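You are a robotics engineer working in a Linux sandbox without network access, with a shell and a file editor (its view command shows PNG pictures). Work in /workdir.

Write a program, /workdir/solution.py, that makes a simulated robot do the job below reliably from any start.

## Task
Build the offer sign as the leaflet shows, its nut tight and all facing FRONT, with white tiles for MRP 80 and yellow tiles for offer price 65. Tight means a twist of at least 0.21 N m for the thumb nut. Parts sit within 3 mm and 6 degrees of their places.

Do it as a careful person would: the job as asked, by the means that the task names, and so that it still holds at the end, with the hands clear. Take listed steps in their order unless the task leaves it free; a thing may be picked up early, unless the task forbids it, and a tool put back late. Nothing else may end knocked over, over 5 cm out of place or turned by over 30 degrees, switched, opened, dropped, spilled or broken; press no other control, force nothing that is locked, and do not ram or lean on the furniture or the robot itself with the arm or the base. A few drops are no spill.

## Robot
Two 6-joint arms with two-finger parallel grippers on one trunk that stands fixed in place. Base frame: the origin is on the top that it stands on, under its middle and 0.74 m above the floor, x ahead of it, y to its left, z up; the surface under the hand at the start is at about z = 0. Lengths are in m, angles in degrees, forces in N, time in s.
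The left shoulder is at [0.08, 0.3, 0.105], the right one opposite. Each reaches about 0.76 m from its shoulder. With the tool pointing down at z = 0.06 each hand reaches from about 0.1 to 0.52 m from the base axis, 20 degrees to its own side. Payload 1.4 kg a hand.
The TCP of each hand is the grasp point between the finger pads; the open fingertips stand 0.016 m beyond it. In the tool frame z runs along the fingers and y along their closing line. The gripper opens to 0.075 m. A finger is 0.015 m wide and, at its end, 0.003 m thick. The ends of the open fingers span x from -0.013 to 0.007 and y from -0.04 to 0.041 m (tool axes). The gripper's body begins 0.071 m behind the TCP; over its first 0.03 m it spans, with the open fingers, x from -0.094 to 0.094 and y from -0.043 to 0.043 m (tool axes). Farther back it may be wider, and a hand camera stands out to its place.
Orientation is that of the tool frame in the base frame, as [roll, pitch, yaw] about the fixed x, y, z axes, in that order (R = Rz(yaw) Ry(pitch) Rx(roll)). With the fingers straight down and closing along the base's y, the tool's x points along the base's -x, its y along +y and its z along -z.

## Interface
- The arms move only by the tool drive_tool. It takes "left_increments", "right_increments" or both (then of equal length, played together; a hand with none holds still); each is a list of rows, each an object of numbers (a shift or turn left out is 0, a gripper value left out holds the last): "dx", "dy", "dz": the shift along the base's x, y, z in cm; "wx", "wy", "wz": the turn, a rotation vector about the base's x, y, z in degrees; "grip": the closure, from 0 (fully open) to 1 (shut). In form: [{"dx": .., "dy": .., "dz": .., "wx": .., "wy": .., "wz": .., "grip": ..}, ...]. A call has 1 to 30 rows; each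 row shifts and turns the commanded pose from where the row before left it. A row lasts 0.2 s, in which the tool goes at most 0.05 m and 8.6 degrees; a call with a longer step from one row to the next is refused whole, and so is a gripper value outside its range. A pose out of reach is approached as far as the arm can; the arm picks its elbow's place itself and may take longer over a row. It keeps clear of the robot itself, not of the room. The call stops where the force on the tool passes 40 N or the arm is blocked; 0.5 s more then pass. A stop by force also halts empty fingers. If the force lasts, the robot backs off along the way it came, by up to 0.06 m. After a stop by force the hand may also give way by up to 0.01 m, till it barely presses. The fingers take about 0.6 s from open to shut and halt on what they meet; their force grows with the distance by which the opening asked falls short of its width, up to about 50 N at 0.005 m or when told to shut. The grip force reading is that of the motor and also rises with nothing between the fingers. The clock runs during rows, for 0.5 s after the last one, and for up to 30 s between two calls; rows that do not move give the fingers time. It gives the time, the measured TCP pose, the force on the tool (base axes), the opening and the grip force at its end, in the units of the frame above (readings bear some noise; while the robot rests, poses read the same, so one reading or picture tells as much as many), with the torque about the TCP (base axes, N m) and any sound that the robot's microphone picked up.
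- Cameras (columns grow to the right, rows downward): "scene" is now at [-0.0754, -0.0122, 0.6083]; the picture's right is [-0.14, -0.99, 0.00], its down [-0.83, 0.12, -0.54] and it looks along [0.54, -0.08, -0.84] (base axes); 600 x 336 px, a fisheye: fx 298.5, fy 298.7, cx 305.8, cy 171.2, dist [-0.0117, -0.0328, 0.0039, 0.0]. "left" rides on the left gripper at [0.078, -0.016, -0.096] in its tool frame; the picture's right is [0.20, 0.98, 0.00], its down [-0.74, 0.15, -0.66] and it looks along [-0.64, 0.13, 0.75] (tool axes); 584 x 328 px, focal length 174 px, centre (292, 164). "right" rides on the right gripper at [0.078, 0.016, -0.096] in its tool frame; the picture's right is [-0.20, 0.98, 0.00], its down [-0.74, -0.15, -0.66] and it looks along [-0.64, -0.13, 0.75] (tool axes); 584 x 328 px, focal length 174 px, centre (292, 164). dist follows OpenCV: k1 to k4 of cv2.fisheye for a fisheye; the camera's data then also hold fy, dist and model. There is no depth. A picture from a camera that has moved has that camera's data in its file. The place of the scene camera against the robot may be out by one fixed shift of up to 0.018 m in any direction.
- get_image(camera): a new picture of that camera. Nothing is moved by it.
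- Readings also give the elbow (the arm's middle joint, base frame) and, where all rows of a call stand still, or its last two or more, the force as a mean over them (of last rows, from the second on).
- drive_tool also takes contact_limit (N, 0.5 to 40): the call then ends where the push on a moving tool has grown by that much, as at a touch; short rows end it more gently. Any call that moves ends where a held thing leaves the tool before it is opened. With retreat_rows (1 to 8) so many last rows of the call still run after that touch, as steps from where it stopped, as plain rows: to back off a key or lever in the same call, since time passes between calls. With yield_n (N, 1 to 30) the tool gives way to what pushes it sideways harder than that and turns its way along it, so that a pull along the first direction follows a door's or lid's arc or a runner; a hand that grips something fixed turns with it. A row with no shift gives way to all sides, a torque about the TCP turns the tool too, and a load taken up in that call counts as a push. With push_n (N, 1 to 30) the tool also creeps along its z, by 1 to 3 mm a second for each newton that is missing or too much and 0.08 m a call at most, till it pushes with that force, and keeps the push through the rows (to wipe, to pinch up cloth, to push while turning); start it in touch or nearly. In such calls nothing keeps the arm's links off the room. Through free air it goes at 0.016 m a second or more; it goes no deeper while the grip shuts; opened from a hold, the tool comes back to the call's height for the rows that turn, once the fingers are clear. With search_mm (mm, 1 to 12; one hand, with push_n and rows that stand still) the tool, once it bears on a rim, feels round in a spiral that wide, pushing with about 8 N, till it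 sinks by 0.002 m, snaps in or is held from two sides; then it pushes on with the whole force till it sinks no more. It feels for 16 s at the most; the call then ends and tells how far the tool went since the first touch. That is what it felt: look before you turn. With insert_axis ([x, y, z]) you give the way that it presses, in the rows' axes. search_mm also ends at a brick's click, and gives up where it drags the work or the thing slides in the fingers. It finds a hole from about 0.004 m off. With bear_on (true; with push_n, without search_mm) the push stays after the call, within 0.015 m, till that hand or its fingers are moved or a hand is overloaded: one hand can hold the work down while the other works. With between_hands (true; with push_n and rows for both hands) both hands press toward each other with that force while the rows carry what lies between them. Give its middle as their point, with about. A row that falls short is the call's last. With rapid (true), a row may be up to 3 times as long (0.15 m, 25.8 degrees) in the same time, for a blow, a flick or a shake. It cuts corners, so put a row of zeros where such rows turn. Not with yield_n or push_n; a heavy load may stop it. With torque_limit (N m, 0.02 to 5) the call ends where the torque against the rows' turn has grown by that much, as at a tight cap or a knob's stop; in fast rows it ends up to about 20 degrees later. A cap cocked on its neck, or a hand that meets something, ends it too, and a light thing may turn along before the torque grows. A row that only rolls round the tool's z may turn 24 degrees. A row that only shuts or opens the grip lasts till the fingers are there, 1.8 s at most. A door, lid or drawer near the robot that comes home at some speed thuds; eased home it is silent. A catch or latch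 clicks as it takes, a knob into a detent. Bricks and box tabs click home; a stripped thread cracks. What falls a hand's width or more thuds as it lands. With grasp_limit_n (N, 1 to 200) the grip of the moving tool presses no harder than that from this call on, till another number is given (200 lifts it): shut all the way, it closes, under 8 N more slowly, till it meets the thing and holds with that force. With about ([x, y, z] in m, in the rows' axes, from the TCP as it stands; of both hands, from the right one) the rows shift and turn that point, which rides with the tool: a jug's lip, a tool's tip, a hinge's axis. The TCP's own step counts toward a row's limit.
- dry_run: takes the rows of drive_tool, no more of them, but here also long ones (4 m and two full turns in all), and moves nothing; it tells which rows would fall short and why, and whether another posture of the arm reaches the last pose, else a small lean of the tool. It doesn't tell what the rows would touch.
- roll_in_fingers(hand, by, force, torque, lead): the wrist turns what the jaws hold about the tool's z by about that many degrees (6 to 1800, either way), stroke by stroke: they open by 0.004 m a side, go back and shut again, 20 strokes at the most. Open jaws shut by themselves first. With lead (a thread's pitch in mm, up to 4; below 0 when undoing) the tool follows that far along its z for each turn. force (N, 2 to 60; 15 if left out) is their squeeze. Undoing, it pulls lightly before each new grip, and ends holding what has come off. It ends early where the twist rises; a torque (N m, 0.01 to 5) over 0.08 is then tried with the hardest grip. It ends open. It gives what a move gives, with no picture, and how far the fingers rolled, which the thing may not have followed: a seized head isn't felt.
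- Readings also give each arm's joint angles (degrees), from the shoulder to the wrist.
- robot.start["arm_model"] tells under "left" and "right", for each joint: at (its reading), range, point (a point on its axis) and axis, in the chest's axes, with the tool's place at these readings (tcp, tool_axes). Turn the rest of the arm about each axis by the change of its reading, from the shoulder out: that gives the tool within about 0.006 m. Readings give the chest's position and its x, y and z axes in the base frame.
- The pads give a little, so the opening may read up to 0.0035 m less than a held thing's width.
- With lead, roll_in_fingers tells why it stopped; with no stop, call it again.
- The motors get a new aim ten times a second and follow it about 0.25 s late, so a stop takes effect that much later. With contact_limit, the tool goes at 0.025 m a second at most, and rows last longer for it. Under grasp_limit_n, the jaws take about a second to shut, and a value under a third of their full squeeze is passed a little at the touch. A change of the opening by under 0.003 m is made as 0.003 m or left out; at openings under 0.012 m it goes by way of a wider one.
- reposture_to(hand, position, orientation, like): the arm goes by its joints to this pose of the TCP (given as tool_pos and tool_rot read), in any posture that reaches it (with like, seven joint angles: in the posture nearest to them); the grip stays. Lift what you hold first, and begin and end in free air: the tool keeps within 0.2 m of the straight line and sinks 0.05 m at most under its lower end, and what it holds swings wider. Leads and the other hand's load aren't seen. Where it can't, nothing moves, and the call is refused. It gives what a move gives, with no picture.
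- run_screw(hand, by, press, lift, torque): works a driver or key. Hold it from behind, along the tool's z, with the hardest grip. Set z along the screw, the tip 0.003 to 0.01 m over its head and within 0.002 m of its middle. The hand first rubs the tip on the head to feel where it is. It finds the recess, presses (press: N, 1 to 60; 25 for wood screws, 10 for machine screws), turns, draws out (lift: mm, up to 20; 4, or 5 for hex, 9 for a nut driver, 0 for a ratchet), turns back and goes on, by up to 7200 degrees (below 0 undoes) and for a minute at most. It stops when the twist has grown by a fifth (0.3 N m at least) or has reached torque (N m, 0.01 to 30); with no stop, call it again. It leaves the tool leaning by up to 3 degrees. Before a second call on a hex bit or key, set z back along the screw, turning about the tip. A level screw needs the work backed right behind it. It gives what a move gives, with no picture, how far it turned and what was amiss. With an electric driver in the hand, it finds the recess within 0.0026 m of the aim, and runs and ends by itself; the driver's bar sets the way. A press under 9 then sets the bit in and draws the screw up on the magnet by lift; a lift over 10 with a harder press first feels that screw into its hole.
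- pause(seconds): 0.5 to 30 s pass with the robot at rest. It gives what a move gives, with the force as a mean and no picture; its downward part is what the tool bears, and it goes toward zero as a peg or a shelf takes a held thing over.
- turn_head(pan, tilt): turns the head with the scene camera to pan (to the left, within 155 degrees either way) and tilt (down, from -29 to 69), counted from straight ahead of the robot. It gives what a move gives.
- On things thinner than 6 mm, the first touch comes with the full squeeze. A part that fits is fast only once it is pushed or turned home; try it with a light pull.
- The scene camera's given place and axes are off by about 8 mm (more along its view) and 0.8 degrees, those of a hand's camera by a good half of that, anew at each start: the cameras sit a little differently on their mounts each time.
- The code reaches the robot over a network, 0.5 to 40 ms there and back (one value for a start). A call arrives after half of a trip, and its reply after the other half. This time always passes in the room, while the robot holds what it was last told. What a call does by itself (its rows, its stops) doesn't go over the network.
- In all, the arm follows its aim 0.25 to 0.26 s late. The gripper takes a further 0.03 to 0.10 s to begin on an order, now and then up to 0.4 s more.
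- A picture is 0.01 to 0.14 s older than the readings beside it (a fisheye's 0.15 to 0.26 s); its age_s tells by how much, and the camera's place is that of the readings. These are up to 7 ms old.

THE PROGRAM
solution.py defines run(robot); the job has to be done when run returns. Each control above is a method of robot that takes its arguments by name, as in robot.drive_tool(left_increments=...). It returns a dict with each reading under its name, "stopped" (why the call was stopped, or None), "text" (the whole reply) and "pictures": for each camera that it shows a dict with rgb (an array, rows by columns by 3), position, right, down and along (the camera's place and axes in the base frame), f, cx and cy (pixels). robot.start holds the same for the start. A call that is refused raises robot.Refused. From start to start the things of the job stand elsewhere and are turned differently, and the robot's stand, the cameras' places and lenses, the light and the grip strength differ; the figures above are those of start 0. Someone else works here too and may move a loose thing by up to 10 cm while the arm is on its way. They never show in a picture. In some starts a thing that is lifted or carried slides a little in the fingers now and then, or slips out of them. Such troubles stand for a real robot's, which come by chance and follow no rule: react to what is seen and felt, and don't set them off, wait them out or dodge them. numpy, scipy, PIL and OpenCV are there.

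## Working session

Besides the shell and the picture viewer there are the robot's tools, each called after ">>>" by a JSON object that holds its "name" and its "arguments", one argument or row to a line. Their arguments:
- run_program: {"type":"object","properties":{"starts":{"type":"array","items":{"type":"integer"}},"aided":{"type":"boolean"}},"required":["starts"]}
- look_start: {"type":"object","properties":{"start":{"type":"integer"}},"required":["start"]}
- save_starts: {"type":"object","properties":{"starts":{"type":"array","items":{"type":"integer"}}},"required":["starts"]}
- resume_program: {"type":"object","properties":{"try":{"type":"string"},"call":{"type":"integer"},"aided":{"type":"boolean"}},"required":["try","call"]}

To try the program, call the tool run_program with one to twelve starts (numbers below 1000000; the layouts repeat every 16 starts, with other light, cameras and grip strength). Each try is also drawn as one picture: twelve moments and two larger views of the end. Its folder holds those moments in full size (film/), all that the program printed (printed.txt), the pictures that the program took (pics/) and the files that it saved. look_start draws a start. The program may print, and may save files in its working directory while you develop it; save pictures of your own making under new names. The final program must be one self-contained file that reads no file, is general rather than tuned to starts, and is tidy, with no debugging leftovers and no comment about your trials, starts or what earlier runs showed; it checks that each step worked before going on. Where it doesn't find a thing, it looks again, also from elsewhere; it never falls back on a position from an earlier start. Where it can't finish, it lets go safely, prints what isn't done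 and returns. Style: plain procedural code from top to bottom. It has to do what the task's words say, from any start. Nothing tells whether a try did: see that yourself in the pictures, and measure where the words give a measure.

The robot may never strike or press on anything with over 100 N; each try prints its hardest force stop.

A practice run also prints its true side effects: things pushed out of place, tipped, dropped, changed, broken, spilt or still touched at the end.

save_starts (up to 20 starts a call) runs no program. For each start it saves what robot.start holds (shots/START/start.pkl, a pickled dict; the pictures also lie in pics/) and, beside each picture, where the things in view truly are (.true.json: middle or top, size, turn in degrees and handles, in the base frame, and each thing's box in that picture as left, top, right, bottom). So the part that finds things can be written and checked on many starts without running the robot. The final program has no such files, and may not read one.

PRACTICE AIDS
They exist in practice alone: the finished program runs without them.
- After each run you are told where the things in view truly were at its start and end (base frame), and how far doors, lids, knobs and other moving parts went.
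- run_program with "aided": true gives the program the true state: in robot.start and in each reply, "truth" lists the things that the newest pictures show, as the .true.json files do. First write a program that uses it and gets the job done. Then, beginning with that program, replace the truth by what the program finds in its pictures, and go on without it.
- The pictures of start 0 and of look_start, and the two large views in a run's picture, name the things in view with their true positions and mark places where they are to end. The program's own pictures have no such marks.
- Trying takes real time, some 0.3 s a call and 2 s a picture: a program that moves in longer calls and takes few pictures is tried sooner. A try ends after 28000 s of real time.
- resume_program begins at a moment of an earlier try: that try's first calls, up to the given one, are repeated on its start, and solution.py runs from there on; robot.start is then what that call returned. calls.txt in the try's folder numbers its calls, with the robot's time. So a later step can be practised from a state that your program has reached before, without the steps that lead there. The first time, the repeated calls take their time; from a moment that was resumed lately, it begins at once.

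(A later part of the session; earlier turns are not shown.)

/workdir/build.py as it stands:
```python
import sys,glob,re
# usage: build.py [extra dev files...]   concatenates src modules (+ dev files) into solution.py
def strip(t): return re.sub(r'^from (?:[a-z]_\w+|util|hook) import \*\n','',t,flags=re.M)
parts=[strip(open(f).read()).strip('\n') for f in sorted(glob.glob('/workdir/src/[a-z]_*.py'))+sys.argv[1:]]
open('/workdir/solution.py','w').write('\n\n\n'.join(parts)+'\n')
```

```bash
cd /workdir && python build.py dev/hook.py && cat > dev/chk.py <<'EOF'
import glob,re,sys
# one line a start: time, calls, setbacks, failed dips
for f in sorted(glob.glob(f'/workdir/runs/{int(sys.argv[1]):03d}_start*/notes.txt')):
    T=[re.sub(' +',' ',x) for x in open(f)]
    print(f.split('/')[-2][9:],T[-1].split()[0],'notin',' '.join(re.search(r'#(\d+) \S+ NOT IN (\w{3})',x).expand(r'\2\1') for x in T if 'NOT IN' in x),'| foot',''.join(x.split()[2][0] for x in T if re.search('PUSH|SLIDE',x)),'| margins',min(float(re.search(r'(left|right) (\S+)',x)[2]) for x in T if 'PICK' in x))
EOF
python dev/chk.py 35
```

```text
54 #771 notin  | foot PPPS | margins 0.365
69 #1181 notin nut385 til576 til589 til604 til623 til633 til654 til673 til707 til740 til781 til791 til804 til840 til856 til904 til934 | foot PPPPS | margins 0.328
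71 #735 notin  | foot PPPS | margins 0.794
74 #682 notin rai193 | foot S | margins 0.976
75 #427 notin  | foot S | margins 0.802
76 #772 notin  | foot PPPPPPS | margins 0.508
77 #572 notin  | foot  | margins 0.586
78 #861 notin col367 | foot PPPPPSPPS | margins 1.0
79 #670 notin  | foot PPP | margins 0.875
80 #672 notin rai226 | foot PPS | margins 0.704
81 #755 notin hea679 | foot SPS | margins 0.897
87 #857 notin rai409 | foot PPPPPSS | margins 0.577
```

>>> {"name": "run_program", "arguments": {
  "starts": [75,69,82,83,84,85,86,88,89,90,91,92],
  "aided": true
}}

```text
start 75: the program ran to its end; ended at 1028 s after 638 calls; force stops 0; side effects: none; picture: runs/036_start75/film.png
truly, at the start (base frame, m): sign foot middle [0.32, -0.145, 0.068], turned 82.0 degrees; sign column middle [0.181, -0.178, 0.035], turned -78.0 degrees; price rail middle [0.441, -0.243, 0.017], turned 99.0 degrees; zero tile middle [0.29, -0.34, 0.037], turned -90.0 degrees; eight tile middle [0.29, -0.44, 0.037], turned -90.0 degrees; five tile middle [0.36, -0.34, 0.037], turned -90.0 degrees; six tile middle [0.36, -0.39, 0.037], turned -90.0 degrees; header board middle [0.385, 0.075, 0.071], turned 0.0 degrees; thumb nut middle [0.244, -0.018, 0.008], turned 56.0 degrees; rose soap carton middle [0.421, 0.31, 0.043], turned -93.0 degrees; moth ball carton middle [0.343, 0.31, 0.037], turned -89.0 degrees; flush block carton middle [0.499, 0.31, 0.035], turned -88.0 degrees; rose soap carton middle [0.421, 0.405, 0.043], turned -88.0 degrees; moth ball carton middle [0.343, 0.405, 0.037], turned -93.0 degrees; air freshener carton middle [0.265, 0.31, 0.039], turned -86.0 degrees; three tile middle [0.29, -0.39, 0.037], turned -90.0 degrees
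truly, at the end (base frame, m): sign foot middle [0.202, -0.12, 0.068], turned 81.0 degrees; sign column middle [0.202, -0.119, 0.051], turned 138.0 degrees; price rail middle [0.201, -0.121, 0.103], turned 81.0 degrees; zero tile middle [0.194, -0.172, 0.135], turned 81.0 degrees; eight tile middle [0.187, -0.214, 0.135], turned 81.0 degrees; five tile middle [0.215, -0.028, 0.135], turned 81.0 degrees; six tile middle [0.209, -0.07, 0.135], turned 81.0 degrees; header board middle [0.201, -0.121, 0.169], turned 81.0 degrees; thumb nut middle [0.202, -0.12, 0.128], turned 109.0 degrees; moth ball carton middle [0.343, 0.405, 0.037], turned -93.0 degrees; rose soap carton middle [0.421, 0.405, 0.043], turned -88.0 degrees; air freshener carton middle [0.265, 0.405, 0.039], turned -89.0 degrees; seven tile middle [0.36, -0.44, 0.037], turned -90.0 degrees; three tile middle [0.29, -0.39, 0.037], turned -90.0 degrees; moth ball carton middle [0.343, 0.31, 0.037], turned -89.0 degrees; rose soap carton middle [0.421, 0.31, 0.043], turned -93.0 degrees
The sign is built.

start 69: the program ran to its end; ended at 1416 s after 920 calls; force stops 0; side effects: none; picture: runs/036_start69/film.png
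truly, at the start (base frame, m): sign foot middle [0.349, -0.065, 0.068], turned 176.0 degrees; sign column middle [0.349, 0.051, 0.035], turned 30.0 degrees; price rail middle [0.142, -0.099, 0.017], turned 107.0 degrees; zero tile middle [0.24, -0.19, 0.037], turned -90.0 degrees; eight tile middle [0.24, -0.29, 0.037], turned -90.0 degrees; five tile middle [0.31, -0.19, 0.037], turned -90.0 degrees; six tile middle [0.31, -0.24, 0.037], turned -90.0 degrees; header board middle [0.335, 0.222, 0.071], turned 0.0 degrees; thumb nut middle [0.244, 0.073, 0.008], turned 46.0 degrees; seven tile middle [0.31, -0.29, 0.037], turned -90.0 degrees; three tile middle [0.24, -0.24, 0.037], turned -90.0 degrees; rose soap carton middle [0.371, 0.46, 0.043], turned -93.0 degrees; flush block carton middle [0.449, 0.46, 0.035], turned -88.0 degrees; moth ball carton middle [0.293, 0.46, 0.037], turned -89.0 degrees; air freshener carton middle [0.215, 0.46, 0.039], turned -86.0 degrees; rose soap carton middle [0.371, 0.555, 0.043], turned -88.0 degrees
truly, at the end (base frame, m): sign foot middle [0.206, 0.073, 0.068], turned -45.0 degrees; sign column middle [0.206, 0.073, 0.051], turned 0.0 degrees; price rail middle [0.206, 0.073, 0.103], turned -46.0 degrees; zero tile middle [0.17, 0.111, 0.135], turned -46.0 degrees; eight tile middle [0.141, 0.141, 0.135], turned -46.0 degrees; five tile middle [0.272, 0.007, 0.135], turned -46.0 degrees; six tile middle [0.243, 0.036, 0.135], turned -46.0 degrees; header board middle [0.206, 0.072, 0.169], turned -46.0 degrees; thumb nut middle [0.206, 0.073, 0.128], turned 37.0 degrees; rose soap carton middle [0.371, 0.46, 0.043], turned -93.0 degrees; moth ball carton middle [0.293, 0.46, 0.037], turned -89.0 degrees; rose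 soap carton middle [0.371, 0.555, 0.043], turned -88.0 degrees; moth ball carton middle [0.293, 0.555, 0.037], turned -93.0 degrees; air freshener carton middle [0.215, 0.46, 0.039], turned -86.0 degrees; flush block carton middle [0.449, 0.46, 0.035], turned -88.0 degrees; oats carton middle [0.345, -0.575, 0.02], turned -87.0 degrees
truly, parts that move: brown carton left top flap turns from 90 (shut) to 0 (open) degrees: 0 at the start, 0 to 0 on the way, 0 at the end
The sign is built.

start 82: the program ran to its end; ended at 1164 s after 761 calls; force stops 0; side effects: none; picture: runs/036_start82/film.png
truly, at the start (base frame, m): sign foot middle [0.148, -0.109, 0.068], turned 173.0 degrees; sign column middle [0.248, 0.017, 0.035], turned 75.0 degrees; price rail middle [0.432, -0.182, 0.017], turned -60.0 degrees; zero tile middle [0.24, -0.24, 0.037], turned -90.0 degrees; eight tile middle [0.24, -0.34, 0.037], turned -90.0 degrees; five tile middle [0.31, -0.24, 0.037], turned -90.0 degrees; six tile middle [0.31, -0.29, 0.037], turned -90.0 degrees; header board middle [0.335, 0.175, 0.071], turned 0.0 degrees; thumb nut middle [0.225, 0.076, 0.008], turned -129.0 degrees; seven tile middle [0.31, -0.34, 0.037], turned -90.0 degrees; rose soap carton middle [0.371, 0.41, 0.043], turned -93.0 degrees; flush block carton middle [0.449, 0.41, 0.035], turned -88.0 degrees; moth ball carton middle [0.293, 0.41, 0.037], turned -89.0 degrees; three tile middle [0.24, -0.29, 0.037], turned -90.0 degrees; rose soap carton middle [0.371, 0.505, 0.043], turned -88.0 degrees; air freshener carton middle [0.215, 0.41, 0.039], turned -86.0 degrees
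truly, at the end (base frame, m): sign foot middle [0.174, -0.104, 0.068], turned -112.0 degrees; sign column middle [0.175, -0.104, 0.051], turned 66.0 degrees; price rail middle [0.175, -0.104, 0.103], turned -112.0 degrees; zero tile middle [0.195, -0.055, 0.135], turned -112.0 degrees; eight tile middle [0.21, -0.017, 0.135], turned -112.0 degrees; five tile middle [0.14, -0.191, 0.135], turned -113.0 degrees; six tile middle [0.155, -0.152, 0.135], turned -112.0 degrees; header board middle [0.175, -0.105, 0.169], turned -112.0 degrees; thumb nut middle [0.174, -0.104, 0.128], turned -73.0 degrees; rose soap carton middle [0.371, 0.505, 0.043], turned -88.0 degrees; rose soap carton middle [0.371, 0.41, 0.043], turned -93.0 degrees; moth ball carton middle [0.293, 0.505, 0.037], turned -93.0 degrees; moth ball carton middle [0.293, 0.41, 0.037], turned -89.0 degrees; air freshener carton middle [0.215, 0.505, 0.039], turned -89.0 degrees; flush block carton middle [0.449, 0.505, 0.035], turned -92.0 degrees; air freshener carton middle [0.215, 0.41, 0.039], turned -86.0 degrees
The sign is built.

start 83: the program ran to its end; ended at 1428 s after 904 calls; force stops 0; side effects: none; picture: runs/036_start83/film.png
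truly, at the start (base frame, m): sign foot middle [0.165, -0.127, 0.068], turned -155.0 degrees; sign column middle [0.211, 0.199, 0.035], turned -171.0 degrees; price rail middle [0.363, -0.17, 0.017], turned -60.0 degrees; zero tile middle [0.19, -0.29, 0.037], turned -90.0 degrees; five tile middle [0.26, -0.29, 0.037], turned -90.0 degrees; six tile middle [0.26, -0.34, 0.037], turned -90.0 degrees; header board middle [0.285, 0.125, 0.071], turned 0.0 degrees; thumb nut middle [0.204, 0.059, 0.008], turned 94.0 degrees; flush block carton middle [0.399, 0.36, 0.035], turned -88.0 degrees; rose soap carton middle [0.321, 0.36, 0.043], turned -93.0 degrees; flush block carton middle [0.399, 0.455, 0.035], turned -92.0 degrees; moth ball carton middle [0.243, 0.36, 0.037], turned -89.0 degrees; seven tile middle [0.26, -0.39, 0.037], turned -90.0 degrees; rose soap carton middle [0.321, 0.455, 0.043], turned -88.0 degrees; leaflet middle [0.569, -0.156, 0.133], turned -89.0 degrees; three tile middle [0.19, -0.34, 0.037], turned -90.0 degrees
truly, at the end (base frame, m): sign foot middle [0.15, -0.057, 0.068], turned 95.0 degrees; sign column middle [0.15, -0.058, 0.051], turned -117.0 degrees; price rail middle [0.15, -0.057, 0.103], turned 95.0 degrees; zero tile middle [0.154, -0.108, 0.135], turned 95.0 degrees; eight tile middle [0.158, -0.15, 0.135], turned 95.0 degrees; five tile middle [0.142, 0.037, 0.135], turned 95.0 degrees; six tile middle [0.145, -0.006, 0.135], turned 95.0 degrees; header board middle [0.15, -0.058, 0.169], turned 95.0 degrees; thumb nut middle [0.15, -0.057, 0.128], turned 159.0 degrees; rose soap carton middle [0.321, 0.455, 0.043], turned -88.0 degrees; flush block carton middle [0.399, 0.455, 0.035], turned -92.0 degrees; rose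 soap carton middle [0.321, 0.36, 0.043], turned -93.0 degrees; moth ball carton middle [0.243, 0.455, 0.037], turned -93.0 degrees; seven tile middle [0.26, -0.39, 0.037], turned -90.0 degrees; flush block carton middle [0.399, 0.36, 0.035], turned -88.0 degrees; moth ball carton middle [0.243, 0.36, 0.037], turned -89.0 degrees
The sign is built.

start 84: the program ran to its end; ended at 1304 s after 874 calls; force stops 0; side effects: none; picture: runs/036_start84/film.png
truly, at the start (base frame, m): sign foot middle [0.25, -0.135, 0.068], turned 134.0 degrees; sign column middle [0.51, 0.203, 0.035], turned -158.0 degrees; price rail middle [0.474, -0.071, 0.017], turned 72.0 degrees; zero tile middle [0.29, -0.29, 0.037], turned -90.0 degrees; eight tile middle [0.29, -0.39, 0.037], turned -90.0 degrees; five tile middle [0.36, -0.29, 0.037], turned -90.0 degrees; six tile middle [0.36, -0.34, 0.037], turned -90.0 degrees; header board middle [0.385, 0.125, 0.071], turned 0.0 degrees; thumb nut middle [0.323, 0.01, 0.008], turned 81.0 degrees; rose soap carton middle [0.421, 0.36, 0.043], turned -93.0 degrees; moth ball carton middle [0.343, 0.36, 0.037], turned -89.0 degrees; seven tile middle [0.36, -0.39, 0.037], turned -90.0 degrees; three tile middle [0.29, -0.34, 0.037], turned -90.0 degrees; flush block carton middle [0.499, 0.36, 0.035], turned -88.0 degrees; air freshener carton middle [0.265, 0.36, 0.039], turned -86.0 degrees; rose soap carton middle [0.421, 0.455, 0.043], turned -88.0 degrees
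truly, at the end (base frame, m): sign foot middle [0.171, -0.09, 0.068], turned -125.0 degrees; sign column middle [0.171, -0.089, 0.051], turned 169.0 degrees; price rail middle [0.172, -0.09, 0.103], turned -125.0 degrees; zero tile middle [0.201, -0.048, 0.135], turned -125.0 degrees; eight tile middle [0.226, -0.013, 0.135], turned -125.0 degrees; five tile middle [0.118, -0.167, 0.135], turned -125.0 degrees; six tile middle [0.141, -0.132, 0.135], turned -125.0 degrees; header board middle [0.172, -0.089, 0.169], turned -125.0 degrees; thumb nut middle [0.171, -0.09, 0.128], turned -68.0 degrees; moth ball carton middle [0.343, 0.455, 0.037], turned -93.0 degrees; rose soap carton middle [0.421, 0.455, 0.043], turned -88.0 degrees; air freshener carton middle [0.265, 0.455, 0.039], turned -89.0 degrees; seven tile middle [0.36, -0.39, 0.037], turned -90.0 degrees; moth ball carton middle [0.343, 0.36, 0.037], turned -89.0 degrees; rose soap carton middle [0.421, 0.36, 0.043], turned -93.0 degrees; air freshener carton middle [0.265, 0.36, 0.039], turned -86.0 degrees
Setback: the column slipped out
The sign is built.

start 85: the program ran to its end; ended at 1554 s after 1035 calls; force stops 0; side effects: none; picture: runs/036_start85/film.png
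truly, at the start (base frame, m): sign foot middle [0.349, -0.065, 0.068], turned 176.0 degrees; sign column middle [0.349, 0.051, 0.035], turned 30.0 degrees; price rail middle [0.142, -0.099, 0.017], turned 107.0 degrees; zero tile middle [0.24, -0.19, 0.037], turned -90.0 degrees; eight tile middle [0.24, -0.29, 0.037], turned -90.0 degrees; five tile middle [0.31, -0.19, 0.037], turned -90.0 degrees; six tile middle [0.31, -0.24, 0.037], turned -90.0 degrees; header board middle [0.335, 0.222, 0.071], turned 0.0 degrees; thumb nut middle [0.244, 0.073, 0.008], turned 46.0 degrees; seven tile middle [0.31, -0.29, 0.037], turned -90.0 degrees; three tile middle [0.24, -0.24, 0.037], turned -90.0 degrees; rose soap carton middle [0.371, 0.46, 0.043], turned -93.0 degrees; flush block carton middle [0.449, 0.46, 0.035], turned -88.0 degrees; moth ball carton middle [0.293, 0.46, 0.037], turned -89.0 degrees; air freshener carton middle [0.215, 0.46, 0.039], turned -86.0 degrees; rose soap carton middle [0.371, 0.555, 0.043], turned -88.0 degrees
truly, at the end (base frame, m): sign foot middle [0.178, 0.045, 0.068], turned -49.0 degrees; sign column middle [0.179, 0.046, 0.051], turned -163.0 degrees; price rail middle [0.179, 0.045, 0.103], turned -50.0 degrees; zero tile middle [0.145, 0.084, 0.135], turned -50.0 degrees; eight tile middle [0.118, 0.116, 0.135], turned -50.0 degrees; five tile middle [0.239, -0.027, 0.135], turned -50.0 degrees; six tile middle [0.211, 0.005, 0.135], turned -50.0 degrees; header board middle [0.178, 0.045, 0.169], turned -50.0 degrees; thumb nut middle [0.178, 0.045, 0.128], turned -3.0 degrees; rose soap carton middle [0.371, 0.46, 0.043], turned -93.0 degrees; moth ball carton middle [0.293, 0.46, 0.037], turned -89.0 degrees;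 rose soap carton middle [0.371, 0.555, 0.043], turned -88.0 degrees; moth ball carton middle [0.293, 0.555, 0.037], turned -93.0 degrees; air freshener carton middle [0.215, 0.46, 0.039], turned -86.0 degrees; flush block carton middle [0.449, 0.46, 0.035], turned -88.0 degrees; oats carton middle [0.345, -0.575, 0.02], turned -87.0 degrees
truly, parts that move: brown carton left top flap turns from 90 (shut) to 0 (open) degrees: 0 at the start, 0 to 0 on the way, 0 at the end
The sign is built.

start 86: the program ran to its end; ended at 1258 s after 779 calls; force stops 0; side effects: none; picture: runs/036_start86/film.png
truly, at the start (base frame, m): sign foot middle [0.286, 0.032, 0.068], turned -171.0 degrees; sign column middle [0.382, 0.36, 0.035], turned 127.0 degrees; price rail middle [0.283, -0.069, 0.017], turned -180.0 degrees; zero tile middle [0.19, -0.14, 0.037], turned -90.0 degrees; eight tile middle [0.19, -0.24, 0.037], turned -90.0 degrees; five tile middle [0.26, -0.14, 0.037], turned -90.0 degrees; six tile middle [0.26, -0.19, 0.037], turned -90.0 degrees; header board middle [0.285, 0.278, 0.071], turned 0.0 degrees; thumb nut middle [0.232, 0.19, 0.008], turned -90.0 degrees; seven tile middle [0.26, -0.24, 0.037], turned -90.0 degrees; flush block carton middle [0.399, 0.51, 0.035], turned -88.0 degrees; rose soap carton middle [0.321, 0.51, 0.043], turned -93.0 degrees; three tile middle [0.19, -0.19, 0.037], turned -90.0 degrees; oats carton middle [0.295, -0.525, 0.02], turned -87.0 degrees; moth ball carton middle [0.243, 0.51, 0.037], turned -89.0 degrees; salt carton middle [0.195, -0.525, 0.018], turned -94.0 degrees
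truly, at the end (base frame, m): sign foot middle [0.157, 0.049, 0.068], turned -53.0 degrees; sign column middle [0.156, 0.049, 0.051], turned 52.0 degrees; price rail middle [0.157, 0.049, 0.103], turned -53.0 degrees; zero tile middle [0.126, 0.09, 0.135], turned -53.0 degrees; eight tile middle [0.1, 0.123, 0.135], turned -53.0 degrees; five tile middle [0.214, -0.026, 0.135], turned -52.0 degrees; six tile middle [0.189, 0.008, 0.135], turned -53.0 degrees; header board middle [0.157, 0.048, 0.169], turned -53.0 degrees; thumb nut middle [0.157, 0.049, 0.128], turned -149.0 degrees; rose soap carton middle [0.321, 0.51, 0.043], turned -93.0 degrees; flush block carton middle [0.399, 0.51, 0.035], turned -88.0 degrees; moth ball carton middle [0.243, 0.51, 0.037], turned -89.0 degrees; oats carton middle [0.295, -0.525, 0.02], turned -87.0 degrees; rose soap carton middle [0.321, 0.605, 0.043], turned -88.0 degrees; flush block carton middle [0.399, 0.605, 0.035], turned -92.0 degrees; salt carton middle [0.195, -0.525, 0.018], turned -94.0 degrees
truly, parts that move: brown carton left top flap turns from 90 (shut) to 0 (open) degrees: 0 at the start, 0 to 0 on the way, 0 at the end; brown carton left wall turns from 90 (shut) to 0 (open) degrees: 2 at the start, 2 to 2 on the way, 2 at the end
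The sign is built.

start 88: the program ran to its end; ended at 1299 s after 834 calls; force stops 0; side effects: none; picture: runs/036_start88/film.png
truly, at the start (base frame, m): sign foot middle [0.283, 0.006, 0.068], turned 3.0 degrees; sign column middle [0.216, 0.131, 0.035], turned -20.0 degrees; price rail middle [0.465, -0.017, 0.017], turned 83.0 degrees; zero tile middle [0.29, -0.19, 0.037], turned -90.0 degrees; eight tile middle [0.29, -0.29, 0.037], turned -90.0 degrees; five tile middle [0.36, -0.19, 0.037], turned -90.0 degrees; six tile middle [0.36, -0.24, 0.037], turned -90.0 degrees; header board middle [0.385, 0.222, 0.071], turned 0.0 degrees; thumb nut middle [0.365, 0.159, 0.008], turned 111.0 degrees; seven tile middle [0.36, -0.29, 0.037], turned -90.0 degrees; three tile middle [0.29, -0.24, 0.037], turned -90.0 degrees; rose soap carton middle [0.421, 0.46, 0.043], turned -93.0 degrees; moth ball carton middle [0.343, 0.46, 0.037], turned -89.0 degrees; flush block carton middle [0.499, 0.46, 0.035], turned -88.0 degrees; air freshener carton middle [0.265, 0.46, 0.039], turned -86.0 degrees; rose soap carton middle [0.421, 0.555, 0.043], turned -88.0 degrees
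truly, at the end (base frame, m): sign foot middle [0.242, -0.07, 0.068], turned -113.0 degrees; sign column middle [0.242, -0.07, 0.051], turned -133.0 degrees; price rail middle [0.241, -0.069, 0.103], turned -113.0 degrees; zero tile middle [0.261, -0.022, 0.135], turned -113.0 degrees; eight tile middle [0.277, 0.017, 0.135], turned -113.0 degrees; five tile middle [0.205, -0.156, 0.135], turned -113.0 degrees; six tile middle [0.221, -0.117, 0.135], turned -113.0 degrees; header board middle [0.241, -0.069, 0.169], turned -113.0 degrees; thumb nut middle [0.242, -0.07, 0.128], turned -76.0 degrees; moth ball carton middle [0.343, 0.46, 0.037], turned -89.0 degrees; rose soap carton middle [0.421, 0.46, 0.043], turned -93.0 degrees; air freshener carton middle [0.265, 0.46, 0.039], turned -86.0 degrees; moth ball carton middle [0.343, 0.555, 0.037], turned -93.0 degrees; rose soap carton middle [0.421, 0.555, 0.043], turned -88.0 degrees; air freshener carton middle [0.265, 0.555, 0.039], turned -89.0 degrees; flush block carton middle [0.499, 0.46, 0.035], turned -88.0 degrees
truly, parts that move: brown carton left top flap turns from 90 (shut) to 0 (open) degrees: 0 at the start, 0 to 0 on the way, 0 at the end; brown carton left wall turns from 90 (shut) to 0 (open) degrees: 2 at the start, 2 to 2 on the way, 2 at the end
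The sign is built.

start 89: the program ran to its end; ended at 1352 s after 842 calls; force stops 0; side effects: none; picture: runs/036_start89/film.png
truly, at the start (base frame, m): sign foot middle [0.42, -0.021, 0.068], turned 177.0 degrees; sign column middle [0.1, -0.022, 0.035], turned -21.0 degrees; price rail middle [0.399, -0.281, 0.017], turned -91.0 degrees; zero tile middle [0.24, -0.29, 0.037], turned -90.0 degrees; eight tile middle [0.24, -0.39, 0.037], turned -90.0 degrees; five tile middle [0.31, -0.29, 0.037], turned -90.0 degrees; six tile middle [0.31, -0.34, 0.037], turned -90.0 degrees; header board middle [0.335, 0.125, 0.071], turned 0.0 degrees; thumb nut middle [0.261, -0.011, 0.008], turned 91.0 degrees; rose soap carton middle [0.371, 0.36, 0.043], turned -93.0 degrees; flush block carton middle [0.449, 0.36, 0.035], turned -88.0 degrees; moth ball carton middle [0.293, 0.36, 0.037], turned -89.0 degrees; seven tile middle [0.31, -0.39, 0.037], turned -90.0 degrees; rose soap carton middle [0.371, 0.455, 0.043], turned -88.0 degrees; three tile middle [0.24, -0.34, 0.037], turned -90.0 degrees; flush block carton middle [0.449, 0.455, 0.035], turned -92.0 degrees
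truly, at the end (base frame, m): sign foot middle [0.2, -0.112, 0.068], turned -100.0 degrees; sign column middle [0.2, -0.112, 0.051], turned -55.0 degrees; price rail middle [0.199, -0.113, 0.103], turned -100.0 degrees; zero tile middle [0.209, -0.061, 0.135], turned -100.0 degrees; eight tile middle [0.216, -0.02, 0.135], turned -100.0 degrees; five tile middle [0.182, -0.205, 0.135], turned -100.0 degrees; six tile middle [0.191, -0.164, 0.135], turned -100.0 degrees; header board middle [0.199, -0.113, 0.169], turned -100.0 degrees; thumb nut middle [0.2, -0.112, 0.128], turned -60.0 degrees; rose soap carton middle [0.371, 0.455, 0.043], turned -88.0 degrees; seven tile middle [0.31, -0.39, 0.037], turned -90.0 degrees; moth ball carton middle [0.293, 0.455, 0.037], turned -93.0 degrees; rose soap carton middle [0.371, 0.36, 0.043], turned -93.0 degrees; moth ball carton middle [0.293, 0.36, 0.037], turned -89.0 degrees; flush block carton middle [0.449, 0.455, 0.035], turned -92.0 degrees; air freshener carton middle [0.215, 0.455, 0.039], turned -89.0 degrees
Setback: something has been moved
Setback: the fingers don't get round the rail
Setback: the fingers don't get round the rail
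Setback: the left arm finds no clear way
The sign is built.

start 90: the program ran to its end; ended at 992 s after 645 calls; force stops 0; side effects: none; picture: runs/036_start90/film.png
truly, at the start (base frame, m): sign foot middle [0.254, -0.202, 0.068], turned -12.0 degrees; sign column middle [0.163, -0.331, 0.035], turned 130.0 degrees; price rail middle [0.453, -0.243, 0.017], turned -86.0 degrees; zero tile middle [0.29, -0.34, 0.037], turned -90.0 degrees; eight tile middle [0.29, -0.44, 0.037], turned -90.0 degrees; five tile middle [0.36, -0.34, 0.037], turned -90.0 degrees; six tile middle [0.36, -0.39, 0.037], turned -90.0 degrees; header board middle [0.385, 0.075, 0.071], turned 0.0 degrees; thumb nut middle [0.246, -0.022, 0.008], turned 82.0 degrees; rose soap carton middle [0.421, 0.31, 0.043], turned -93.0 degrees; moth ball carton middle [0.343, 0.31, 0.037], turned -89.0 degrees; flush block carton middle [0.499, 0.31, 0.035], turned -88.0 degrees; rose soap carton middle [0.421, 0.405, 0.043], turned -88.0 degrees; moth ball carton middle [0.343, 0.405, 0.037], turned -93.0 degrees; air freshener carton middle [0.265, 0.31, 0.039], turned -86.0 degrees; three tile middle [0.29, -0.39, 0.037], turned -90.0 degrees
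truly, at the end (base frame, m): sign foot middle [0.289, -0.154, 0.068], turned -13.0 degrees; sign column middle [0.289, -0.154, 0.051], turned 9.0 degrees; price rail middle [0.29, -0.154, 0.103], turned -13.0 degrees; zero tile middle [0.24, -0.143, 0.135], turned -13.0 degrees; eight tile middle [0.199, -0.133, 0.135], turned -13.0 degrees; five tile middle [0.381, -0.175, 0.135], turned -13.0 degrees; six tile middle [0.34, -0.166, 0.135], turned -13.0 degrees; header board middle [0.289, -0.154, 0.169], turned -13.0 degrees; thumb nut middle [0.289, -0.154, 0.128], turned 63.0 degrees; moth ball carton middle [0.343, 0.405, 0.037], turned -93.0 degrees; seven tile middle [0.36, -0.44, 0.037], turned -90.0 degrees; air freshener carton middle [0.265, 0.405, 0.039], turned -89.0 degrees; rose soap carton middle [0.421, 0.405, 0.043], turned -88.0 degrees; three tile middle [0.29, -0.39, 0.037], turned -90.0 degrees; moth ball carton middle [0.343, 0.31, 0.037], turned -89.0 degrees; air freshener carton middle [0.265, 0.31, 0.039], turned -86.0 degrees
The sign is built.

start 91: the program ran to its end; ended at 1024 s after 649 calls; force stops 0; side effects: none; picture: runs/036_start91/film.png
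truly, at the start (base frame, m): sign foot middle [0.32, -0.145, 0.068], turned 82.0 degrees; sign column middle [0.181, -0.178, 0.035], turned -78.0 degrees; price rail middle [0.441, -0.243, 0.017], turned 99.0 degrees; zero tile middle [0.29, -0.34, 0.037], turned -90.0 degrees; eight tile middle [0.29, -0.44, 0.037], turned -90.0 degrees; five tile middle [0.36, -0.34, 0.037], turned -90.0 degrees; six tile middle [0.36, -0.39, 0.037], turned -90.0 degrees; header board middle [0.385, 0.075, 0.071], turned 0.0 degrees; thumb nut middle [0.244, -0.018, 0.008], turned 56.0 degrees; rose soap carton middle [0.421, 0.31, 0.043], turned -93.0 degrees; moth ball carton middle [0.343, 0.31, 0.037], turned -89.0 degrees; flush block carton middle [0.499, 0.31, 0.035], turned -88.0 degrees; rose soap carton middle [0.421, 0.405, 0.043], turned -88.0 degrees; moth ball carton middle [0.343, 0.405, 0.037], turned -93.0 degrees; air freshener carton middle [0.265, 0.31, 0.039], turned -86.0 degrees; three tile middle [0.29, -0.39, 0.037], turned -90.0 degrees
truly, at the end (base frame, m): sign foot middle [0.276, -0.126, 0.068], turned 82.0 degrees; sign column middle [0.276, -0.126, 0.051], turned 117.0 degrees; price rail middle [0.276, -0.126, 0.103], turned 81.0 degrees; zero tile middle [0.267, -0.177, 0.135], turned 81.0 degrees; eight tile middle [0.262, -0.219, 0.135], turned 81.0 degrees; five tile middle [0.289, -0.033, 0.135], turned 81.0 degrees; six tile middle [0.284, -0.074, 0.135], turned 81.0 degrees; header board middle [0.276, -0.126, 0.169], turned 81.0 degrees; thumb nut middle [0.276, -0.126, 0.128], turned 43.0 degrees; moth ball carton middle [0.343, 0.405, 0.037], turned -93.0 degrees; seven tile middle [0.36, -0.44, 0.037], turned -90.0 degrees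; rose soap carton middle [0.421, 0.405, 0.043], turned -88.0 degrees; air freshener carton middle [0.265, 0.405, 0.039], turned -89.0 degrees; three tile middle [0.29, -0.39, 0.037], turned -90.0 degrees; moth ball carton middle [0.343, 0.31, 0.037], turned -89.0 degrees; rose soap carton middle [0.421, 0.31, 0.043], turned -93.0 degrees
The sign is built.

start 92: the program ran to its end; ended at 1401 s after 874 calls; force stops 0; side effects: none; picture: runs/036_start92/film.png
truly, at the start (base frame, m): sign foot middle [0.21, 0.082, 0.068], turned 142.0 degrees; sign column middle [0.265, -0.113, 0.035], turned -36.0 degrees; price rail middle [0.464, -0.178, 0.017], turned 110.0 degrees; zero tile middle [0.29, -0.19, 0.037], turned -90.0 degrees; eight tile middle [0.29, -0.29, 0.037], turned -90.0 degrees; five tile middle [0.36, -0.19, 0.037], turned -90.0 degrees; six tile middle [0.36, -0.24, 0.037], turned -90.0 degrees; header board middle [0.385, 0.222, 0.071], turned 0.0 degrees; thumb nut middle [0.367, 0.073, 0.008], turned -118.0 degrees; seven tile middle [0.36, -0.29, 0.037], turned -90.0 degrees; three tile middle [0.29, -0.24, 0.037], turned -90.0 degrees; rose soap carton middle [0.421, 0.46, 0.043], turned -93.0 degrees; moth ball carton middle [0.343, 0.46, 0.037], turned -89.0 degrees; flush block carton middle [0.499, 0.46, 0.035], turned -88.0 degrees; air freshener carton middle [0.265, 0.46, 0.039], turned -86.0 degrees; rose soap carton middle [0.421, 0.555, 0.043], turned -88.0 degrees
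truly, at the end (base frame, m): sign foot middle [0.162, 0.083, 0.068], turned -39.0 degrees; sign column middle [0.163, 0.084, 0.051], turned 6.0 degrees; price rail middle [0.163, 0.083, 0.103], turned -39.0 degrees; zero tile middle [0.123, 0.116, 0.135], turned -39.0 degrees; eight tile middle [0.089, 0.142, 0.135], turned -38.0 degrees; five tile middle [0.236, 0.025, 0.135], turned -39.0 degrees; six tile middle [0.203, 0.051, 0.135], turned -39.0 degrees; header board middle [0.163, 0.083, 0.169], turned -39.0 degrees; thumb nut middle [0.162, 0.083, 0.128], turned -160.0 degrees; moth ball carton middle [0.343, 0.46, 0.037], turned -89.0 degrees; air freshener carton middle [0.265, 0.46, 0.039], turned -86.0 degrees; rose soap carton middle [0.421, 0.46, 0.043], turned -93.0 degrees; moth ball carton middle [0.343, 0.555, 0.037], turned -93.0 degrees; air freshener carton middle [0.265, 0.555, 0.039], turned -89.0 degrees; rose soap carton middle [0.421, 0.555, 0.043], turned -88.0 degrees; oats carton middle [0.395, -0.575, 0.02], turned -87.0 degrees
truly, parts that move: brown carton left wall turns from 90 (shut) to 0 (open) degrees: 2 at the start, 2 to 2 on the way, 2 at the end; brown carton left top flap turns from 90 (shut) to 0 (open) degrees: 0 at the start, 0 to 0 on the way, 0 at the end
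Setback: the left arm finds no clear way
The sign is built.
```

```bash
cd /workdir && ls && ls dev && wc -l src/* && cat build.py && cat dev/hook.py
```

```text
build.py
dev
pics
runs
shots
solution.py
src
start0
v
B12.pkl
B8.pkl
B8b.pkl
L8.pkl
ba.py
c1.py
c2.py
c3.py
c4.py
cal.py
calib.py
chk.py
common.py
digits.pkl
drop.py
e1.py
e2.py
e3.py
e4.py
e5.py
e6.py
ed.py
f1.py
f2.py
f3.py
f4.py
f5.py
f6.py
f7.py
f8.py
geo.py
hook.py
k1.py
k2.py
k3.py
k4.py
k5.py
kin.py
kin0.py
lay0.pkl
lay1.pkl
lay10.pkl
lay11.pkl
lay12.pkl
lay13.pkl
lay14.pkl
lay15.pkl
lay2.pkl
lay3.pkl
lay4.pkl
lay5.pkl
lay6.pkl
lay7.pkl
lay8.pkl
lay9.pkl
lg.py
mont.py
mot0.py
mounts.pkl
n.sh
new.txt
old.txt
s1.py
s2.py
s3.py
s4.py
s5.py
s6.py
src_w10
src_w11
src_w3
src_w7
src_w8
src_w9
t1.py
t10.py
t11.py
t12.py
t13.py
t14.py
t15.py
t16.py
t17.py
t18.py
t19.py
t2.py
t20.py
t21.py
t22.py
t23.py
t24.py
t25.py
t26.py
t27.py
t28.py
t29.py
t3.py
t30.py
t31.py
t32.py
t4.py
t5.py
t6.py
t7.py
t8.py
t8o.py
t9.py
tr.py
util.py
util_old.py
vw.py
x1.py
x2.py
x3.py
x3lib.py
x4.py
x5.py
x6.py
x6lib.py
x7.py
x8.py
x_rep.py
x_replay.py
x_weigh.py
y1.py
y2.py
zv.py
    83 src/a_math.py
   101 src/b_arm.py
   158 src/c_parts.py
    39 src/d_hand.py
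   131 src/e_pic.py
   170 src/f_filter.py
   190 src/g_fit.py
   178 src/h_find.py
   141 src/i_move.py
   208 src/j_plan.py
   187 src/k_seek.py
   244 src/l_hold.py
   310 src/m_site.py
   419 src/n_build.py
  2559 total
import sys,glob,re
# usage: build.py [extra dev files...]   concatenates src modules (+ dev files) into solution.py
def strip(t): return re.sub(r'^from (?:[a-z]_\w+|util|hook) import \*\n','',t,flags=re.M)
parts=[strip(open(f).read()).strip('\n') for f in sorted(glob.glob('/workdir/src/[a-z]_*.py'))+sys.argv[1:]]
open('/workdir/solution.py','w').write('\n\n\n'.join(parts)+'\n')
# ---- development logging
import pickle, copy, time
np.set_printoptions(precision=2,suppress=True,linewidth=200)
TN={'sign foot':'foot','price rail':'rail','sign column':'column','thumb nut':'nut','header board':'header'}
for _k,_n in enumerate(['zero','three','eight','five','six','seven']): TN[_n+' tile']='tile %d'%_k
U=np.array([1e3,1e3,1e3,57.3,57.3,57.3])
def truth_poses(truth):
    out={}
    for t in truth or []:
        if t['name'] in TN:
            c=t['centre']; out[TN[t['name']]]=shift(c[0],c[1],c[2]-t['size'][2]/2)@turn(2,t['yaw']*DEG)
    return out
def freeze(s):
    st=copy.copy(s); st.robot=None; st.clutter=None; st.reading={a:b for a,b in st.reading.items() if a!='pictures'}
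    st.things={a:SimpleNamespace(**{**vars(b),'model':None}) for a,b in st.things.items()}
    return pickle.dumps(st)
SPY=[None]
class Spy:
    def __init__(self,robot):
        self.robot=robot; self.carrying=False; self.start=robot.start; self.Refused=robot.Refused; self.n=0; self.s=None; self.truth={}; self.log=open('log.pkl','wb'); self.notes=open('notes.txt','w'); SPY[0]=self; self.t0=time.time()
    def __getattr__(self,name):
        def call(**k):
            state=freeze(self.s) if name=='get_image' and self.s is not None else None
            r=getattr(self.robot,name)(**k); self.n+=1
            self.truth.update(truth_poses(r.get('truth')))
            rr=dict(r)
            if rr.get('pictures'): rr['pictures']={c:{**p,'rgb':cv2.imencode('.png',p['rgb'])[1]} for c,p in rr['pictures'].items()}
            pickle.dump(dict(n=self.n,name=name,args=k,reply=rr,state=state),self.log); self.log.flush()
            return r
        return call
def fitline(fits): return ' '.join(f"{n.replace('tile ','t')[:4]}:{f.share:.2f}{'' if fits_well(f) else '!'}" for n,f in fits.items() if f is not None)
def err(s,name):
    T=SPY[0] and SPY[0].truth.get(name)
    if T is None or name not in s.things: return None
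    P=pose_of(s,name); return np.r_[(P[:3,3]-T[:3,3])*1e3,wrap(yaw_of(P)-yaw_of(T))/DEG*(name not in ROUND)].round(1)
def short(s,h):
    r=s.reading; return f"F={np.array(r.get(h+'_mean force',r[h+'_wrist_force'])).round(1)} T={r[h+'_ft_torque']} w={r[h+'_width']*1e3:.1f}"
def note(*a):
    out=[]
    if SPY[0] is None and not __import__('os').environ.get('V'): return
    for x in a:
        if isinstance(x,SimpleNamespace) and hasattr(x,'fits'): out.append('   look '+x.camera[:5]+' '+fitline(x.fits))
        elif isinstance(x,SimpleNamespace) and hasattr(x,'arms'):
            if len(a)>1 and isinstance(a[1],str) and a[1] in PARTS: out.append(f'err {err(x,a[1])}')
            if len(a)>1 and isinstance(a[1],str) and a[1] in HANDS: out.append(short(x,a[1]))
        elif isinstance(x,np.ndarray) and x.shape==(6,): out.append(str((x*U).round(1)))
        elif isinstance(x,np.ndarray) and x.shape==(4,4): out.append(str((to_twist(x)*U).round(1)))
        elif isinstance(x,float): out.append(f'{x:.3g}')
        else: out.append(str(x))
    p=SPY[0]
    if p is None: print(*out)
    else: print(f'#{p.n} {time.time()-p.t0:.0f}s',*out,file=p.notes,flush=True)
def checkpoint(s,label):
    open(f'ck_{label}.pkl','wb').write(pickle.dumps((freeze(s),s.robot.n,s.robot.truth))); note('CHECKPOINT',label)
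def thaw(data):
    s=pickle.loads(data)
    for t in s.things.values(): t.model=MODELS.get(t.kind)
    for k,v in dict(lookalikes=[],jobs=list(JOBS)).items(): vars(s).setdefault(k,v)
    if np.ndim(s.heights): s.clutter=2*CELL*(ndimage.distance_transform_edt(s.heights[...,None]<=np.arange(60)*2*CELL)-0.5)
    return s
def restore(robot,run,label):
    import glob
    data,n,truth=pickle.load(open(glob.glob(f'/workdir/runs/{run}/ck_{label}.pkl')[0],'rb'))
    s=thaw(data); s.robot=Spy(robot); s.robot.n=n; s.robot.truth=truth; s.robot.s=s
    return s
def dev_state(robot):
    robot=Spy(robot); s=new_state(robot); robot.s=s; return s
```

```bash
cd /workdir && cat dev/n.sh; python dev/chk.py 36 | cut -c1-220
```

```text
#!/bin/bash
# n.sh run start [from to]
f=$(ls -d /workdir/runs/0*$1_start$2)/notes.txt
if [ -z "$3" ]; then grep -v "look\|found\|read tile\|CHECK\|slid\|pushed\|stroke [a-z]* -75 0.[01]" $f | sed 's/  */ /g' | cut -c1-150
else awk -v a=$3 -v b=$4 '{n=substr($1,2)+0; if(n>=a&&n<=b)print}' $f | sed 's/  */ /g' | cut -c1-170; fi
69 #918 notin rai451 | foot PPPPPSPP | margins 0.34
75 #636 notin col128 | foot S | margins 0.857
82 #759 notin rai222 | foot PP | margins 0.847
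83 #902 notin col326 rai413 | foot SPPPPSPS | margins 0.867
84 #872 notin rai354 | foot PPPSS | margins 0.919
85 #1033 notin col451 | foot PPPPPSPPS | margins 0.394
86 #777 notin  | foot PPPPSPS | margins 0.744
88 #832 notin rai342 | foot PPPPSP | margins 0.897
89 #840 notin  | foot PPPPS | margins 0.749
90 #643 notin rai153 | foot S | margins 0.92
91 #647 notin col139 | foot S | margins 0.89
92 #872 notin col346 rai422 | foot PPPPSPPS | margins 0.645
```

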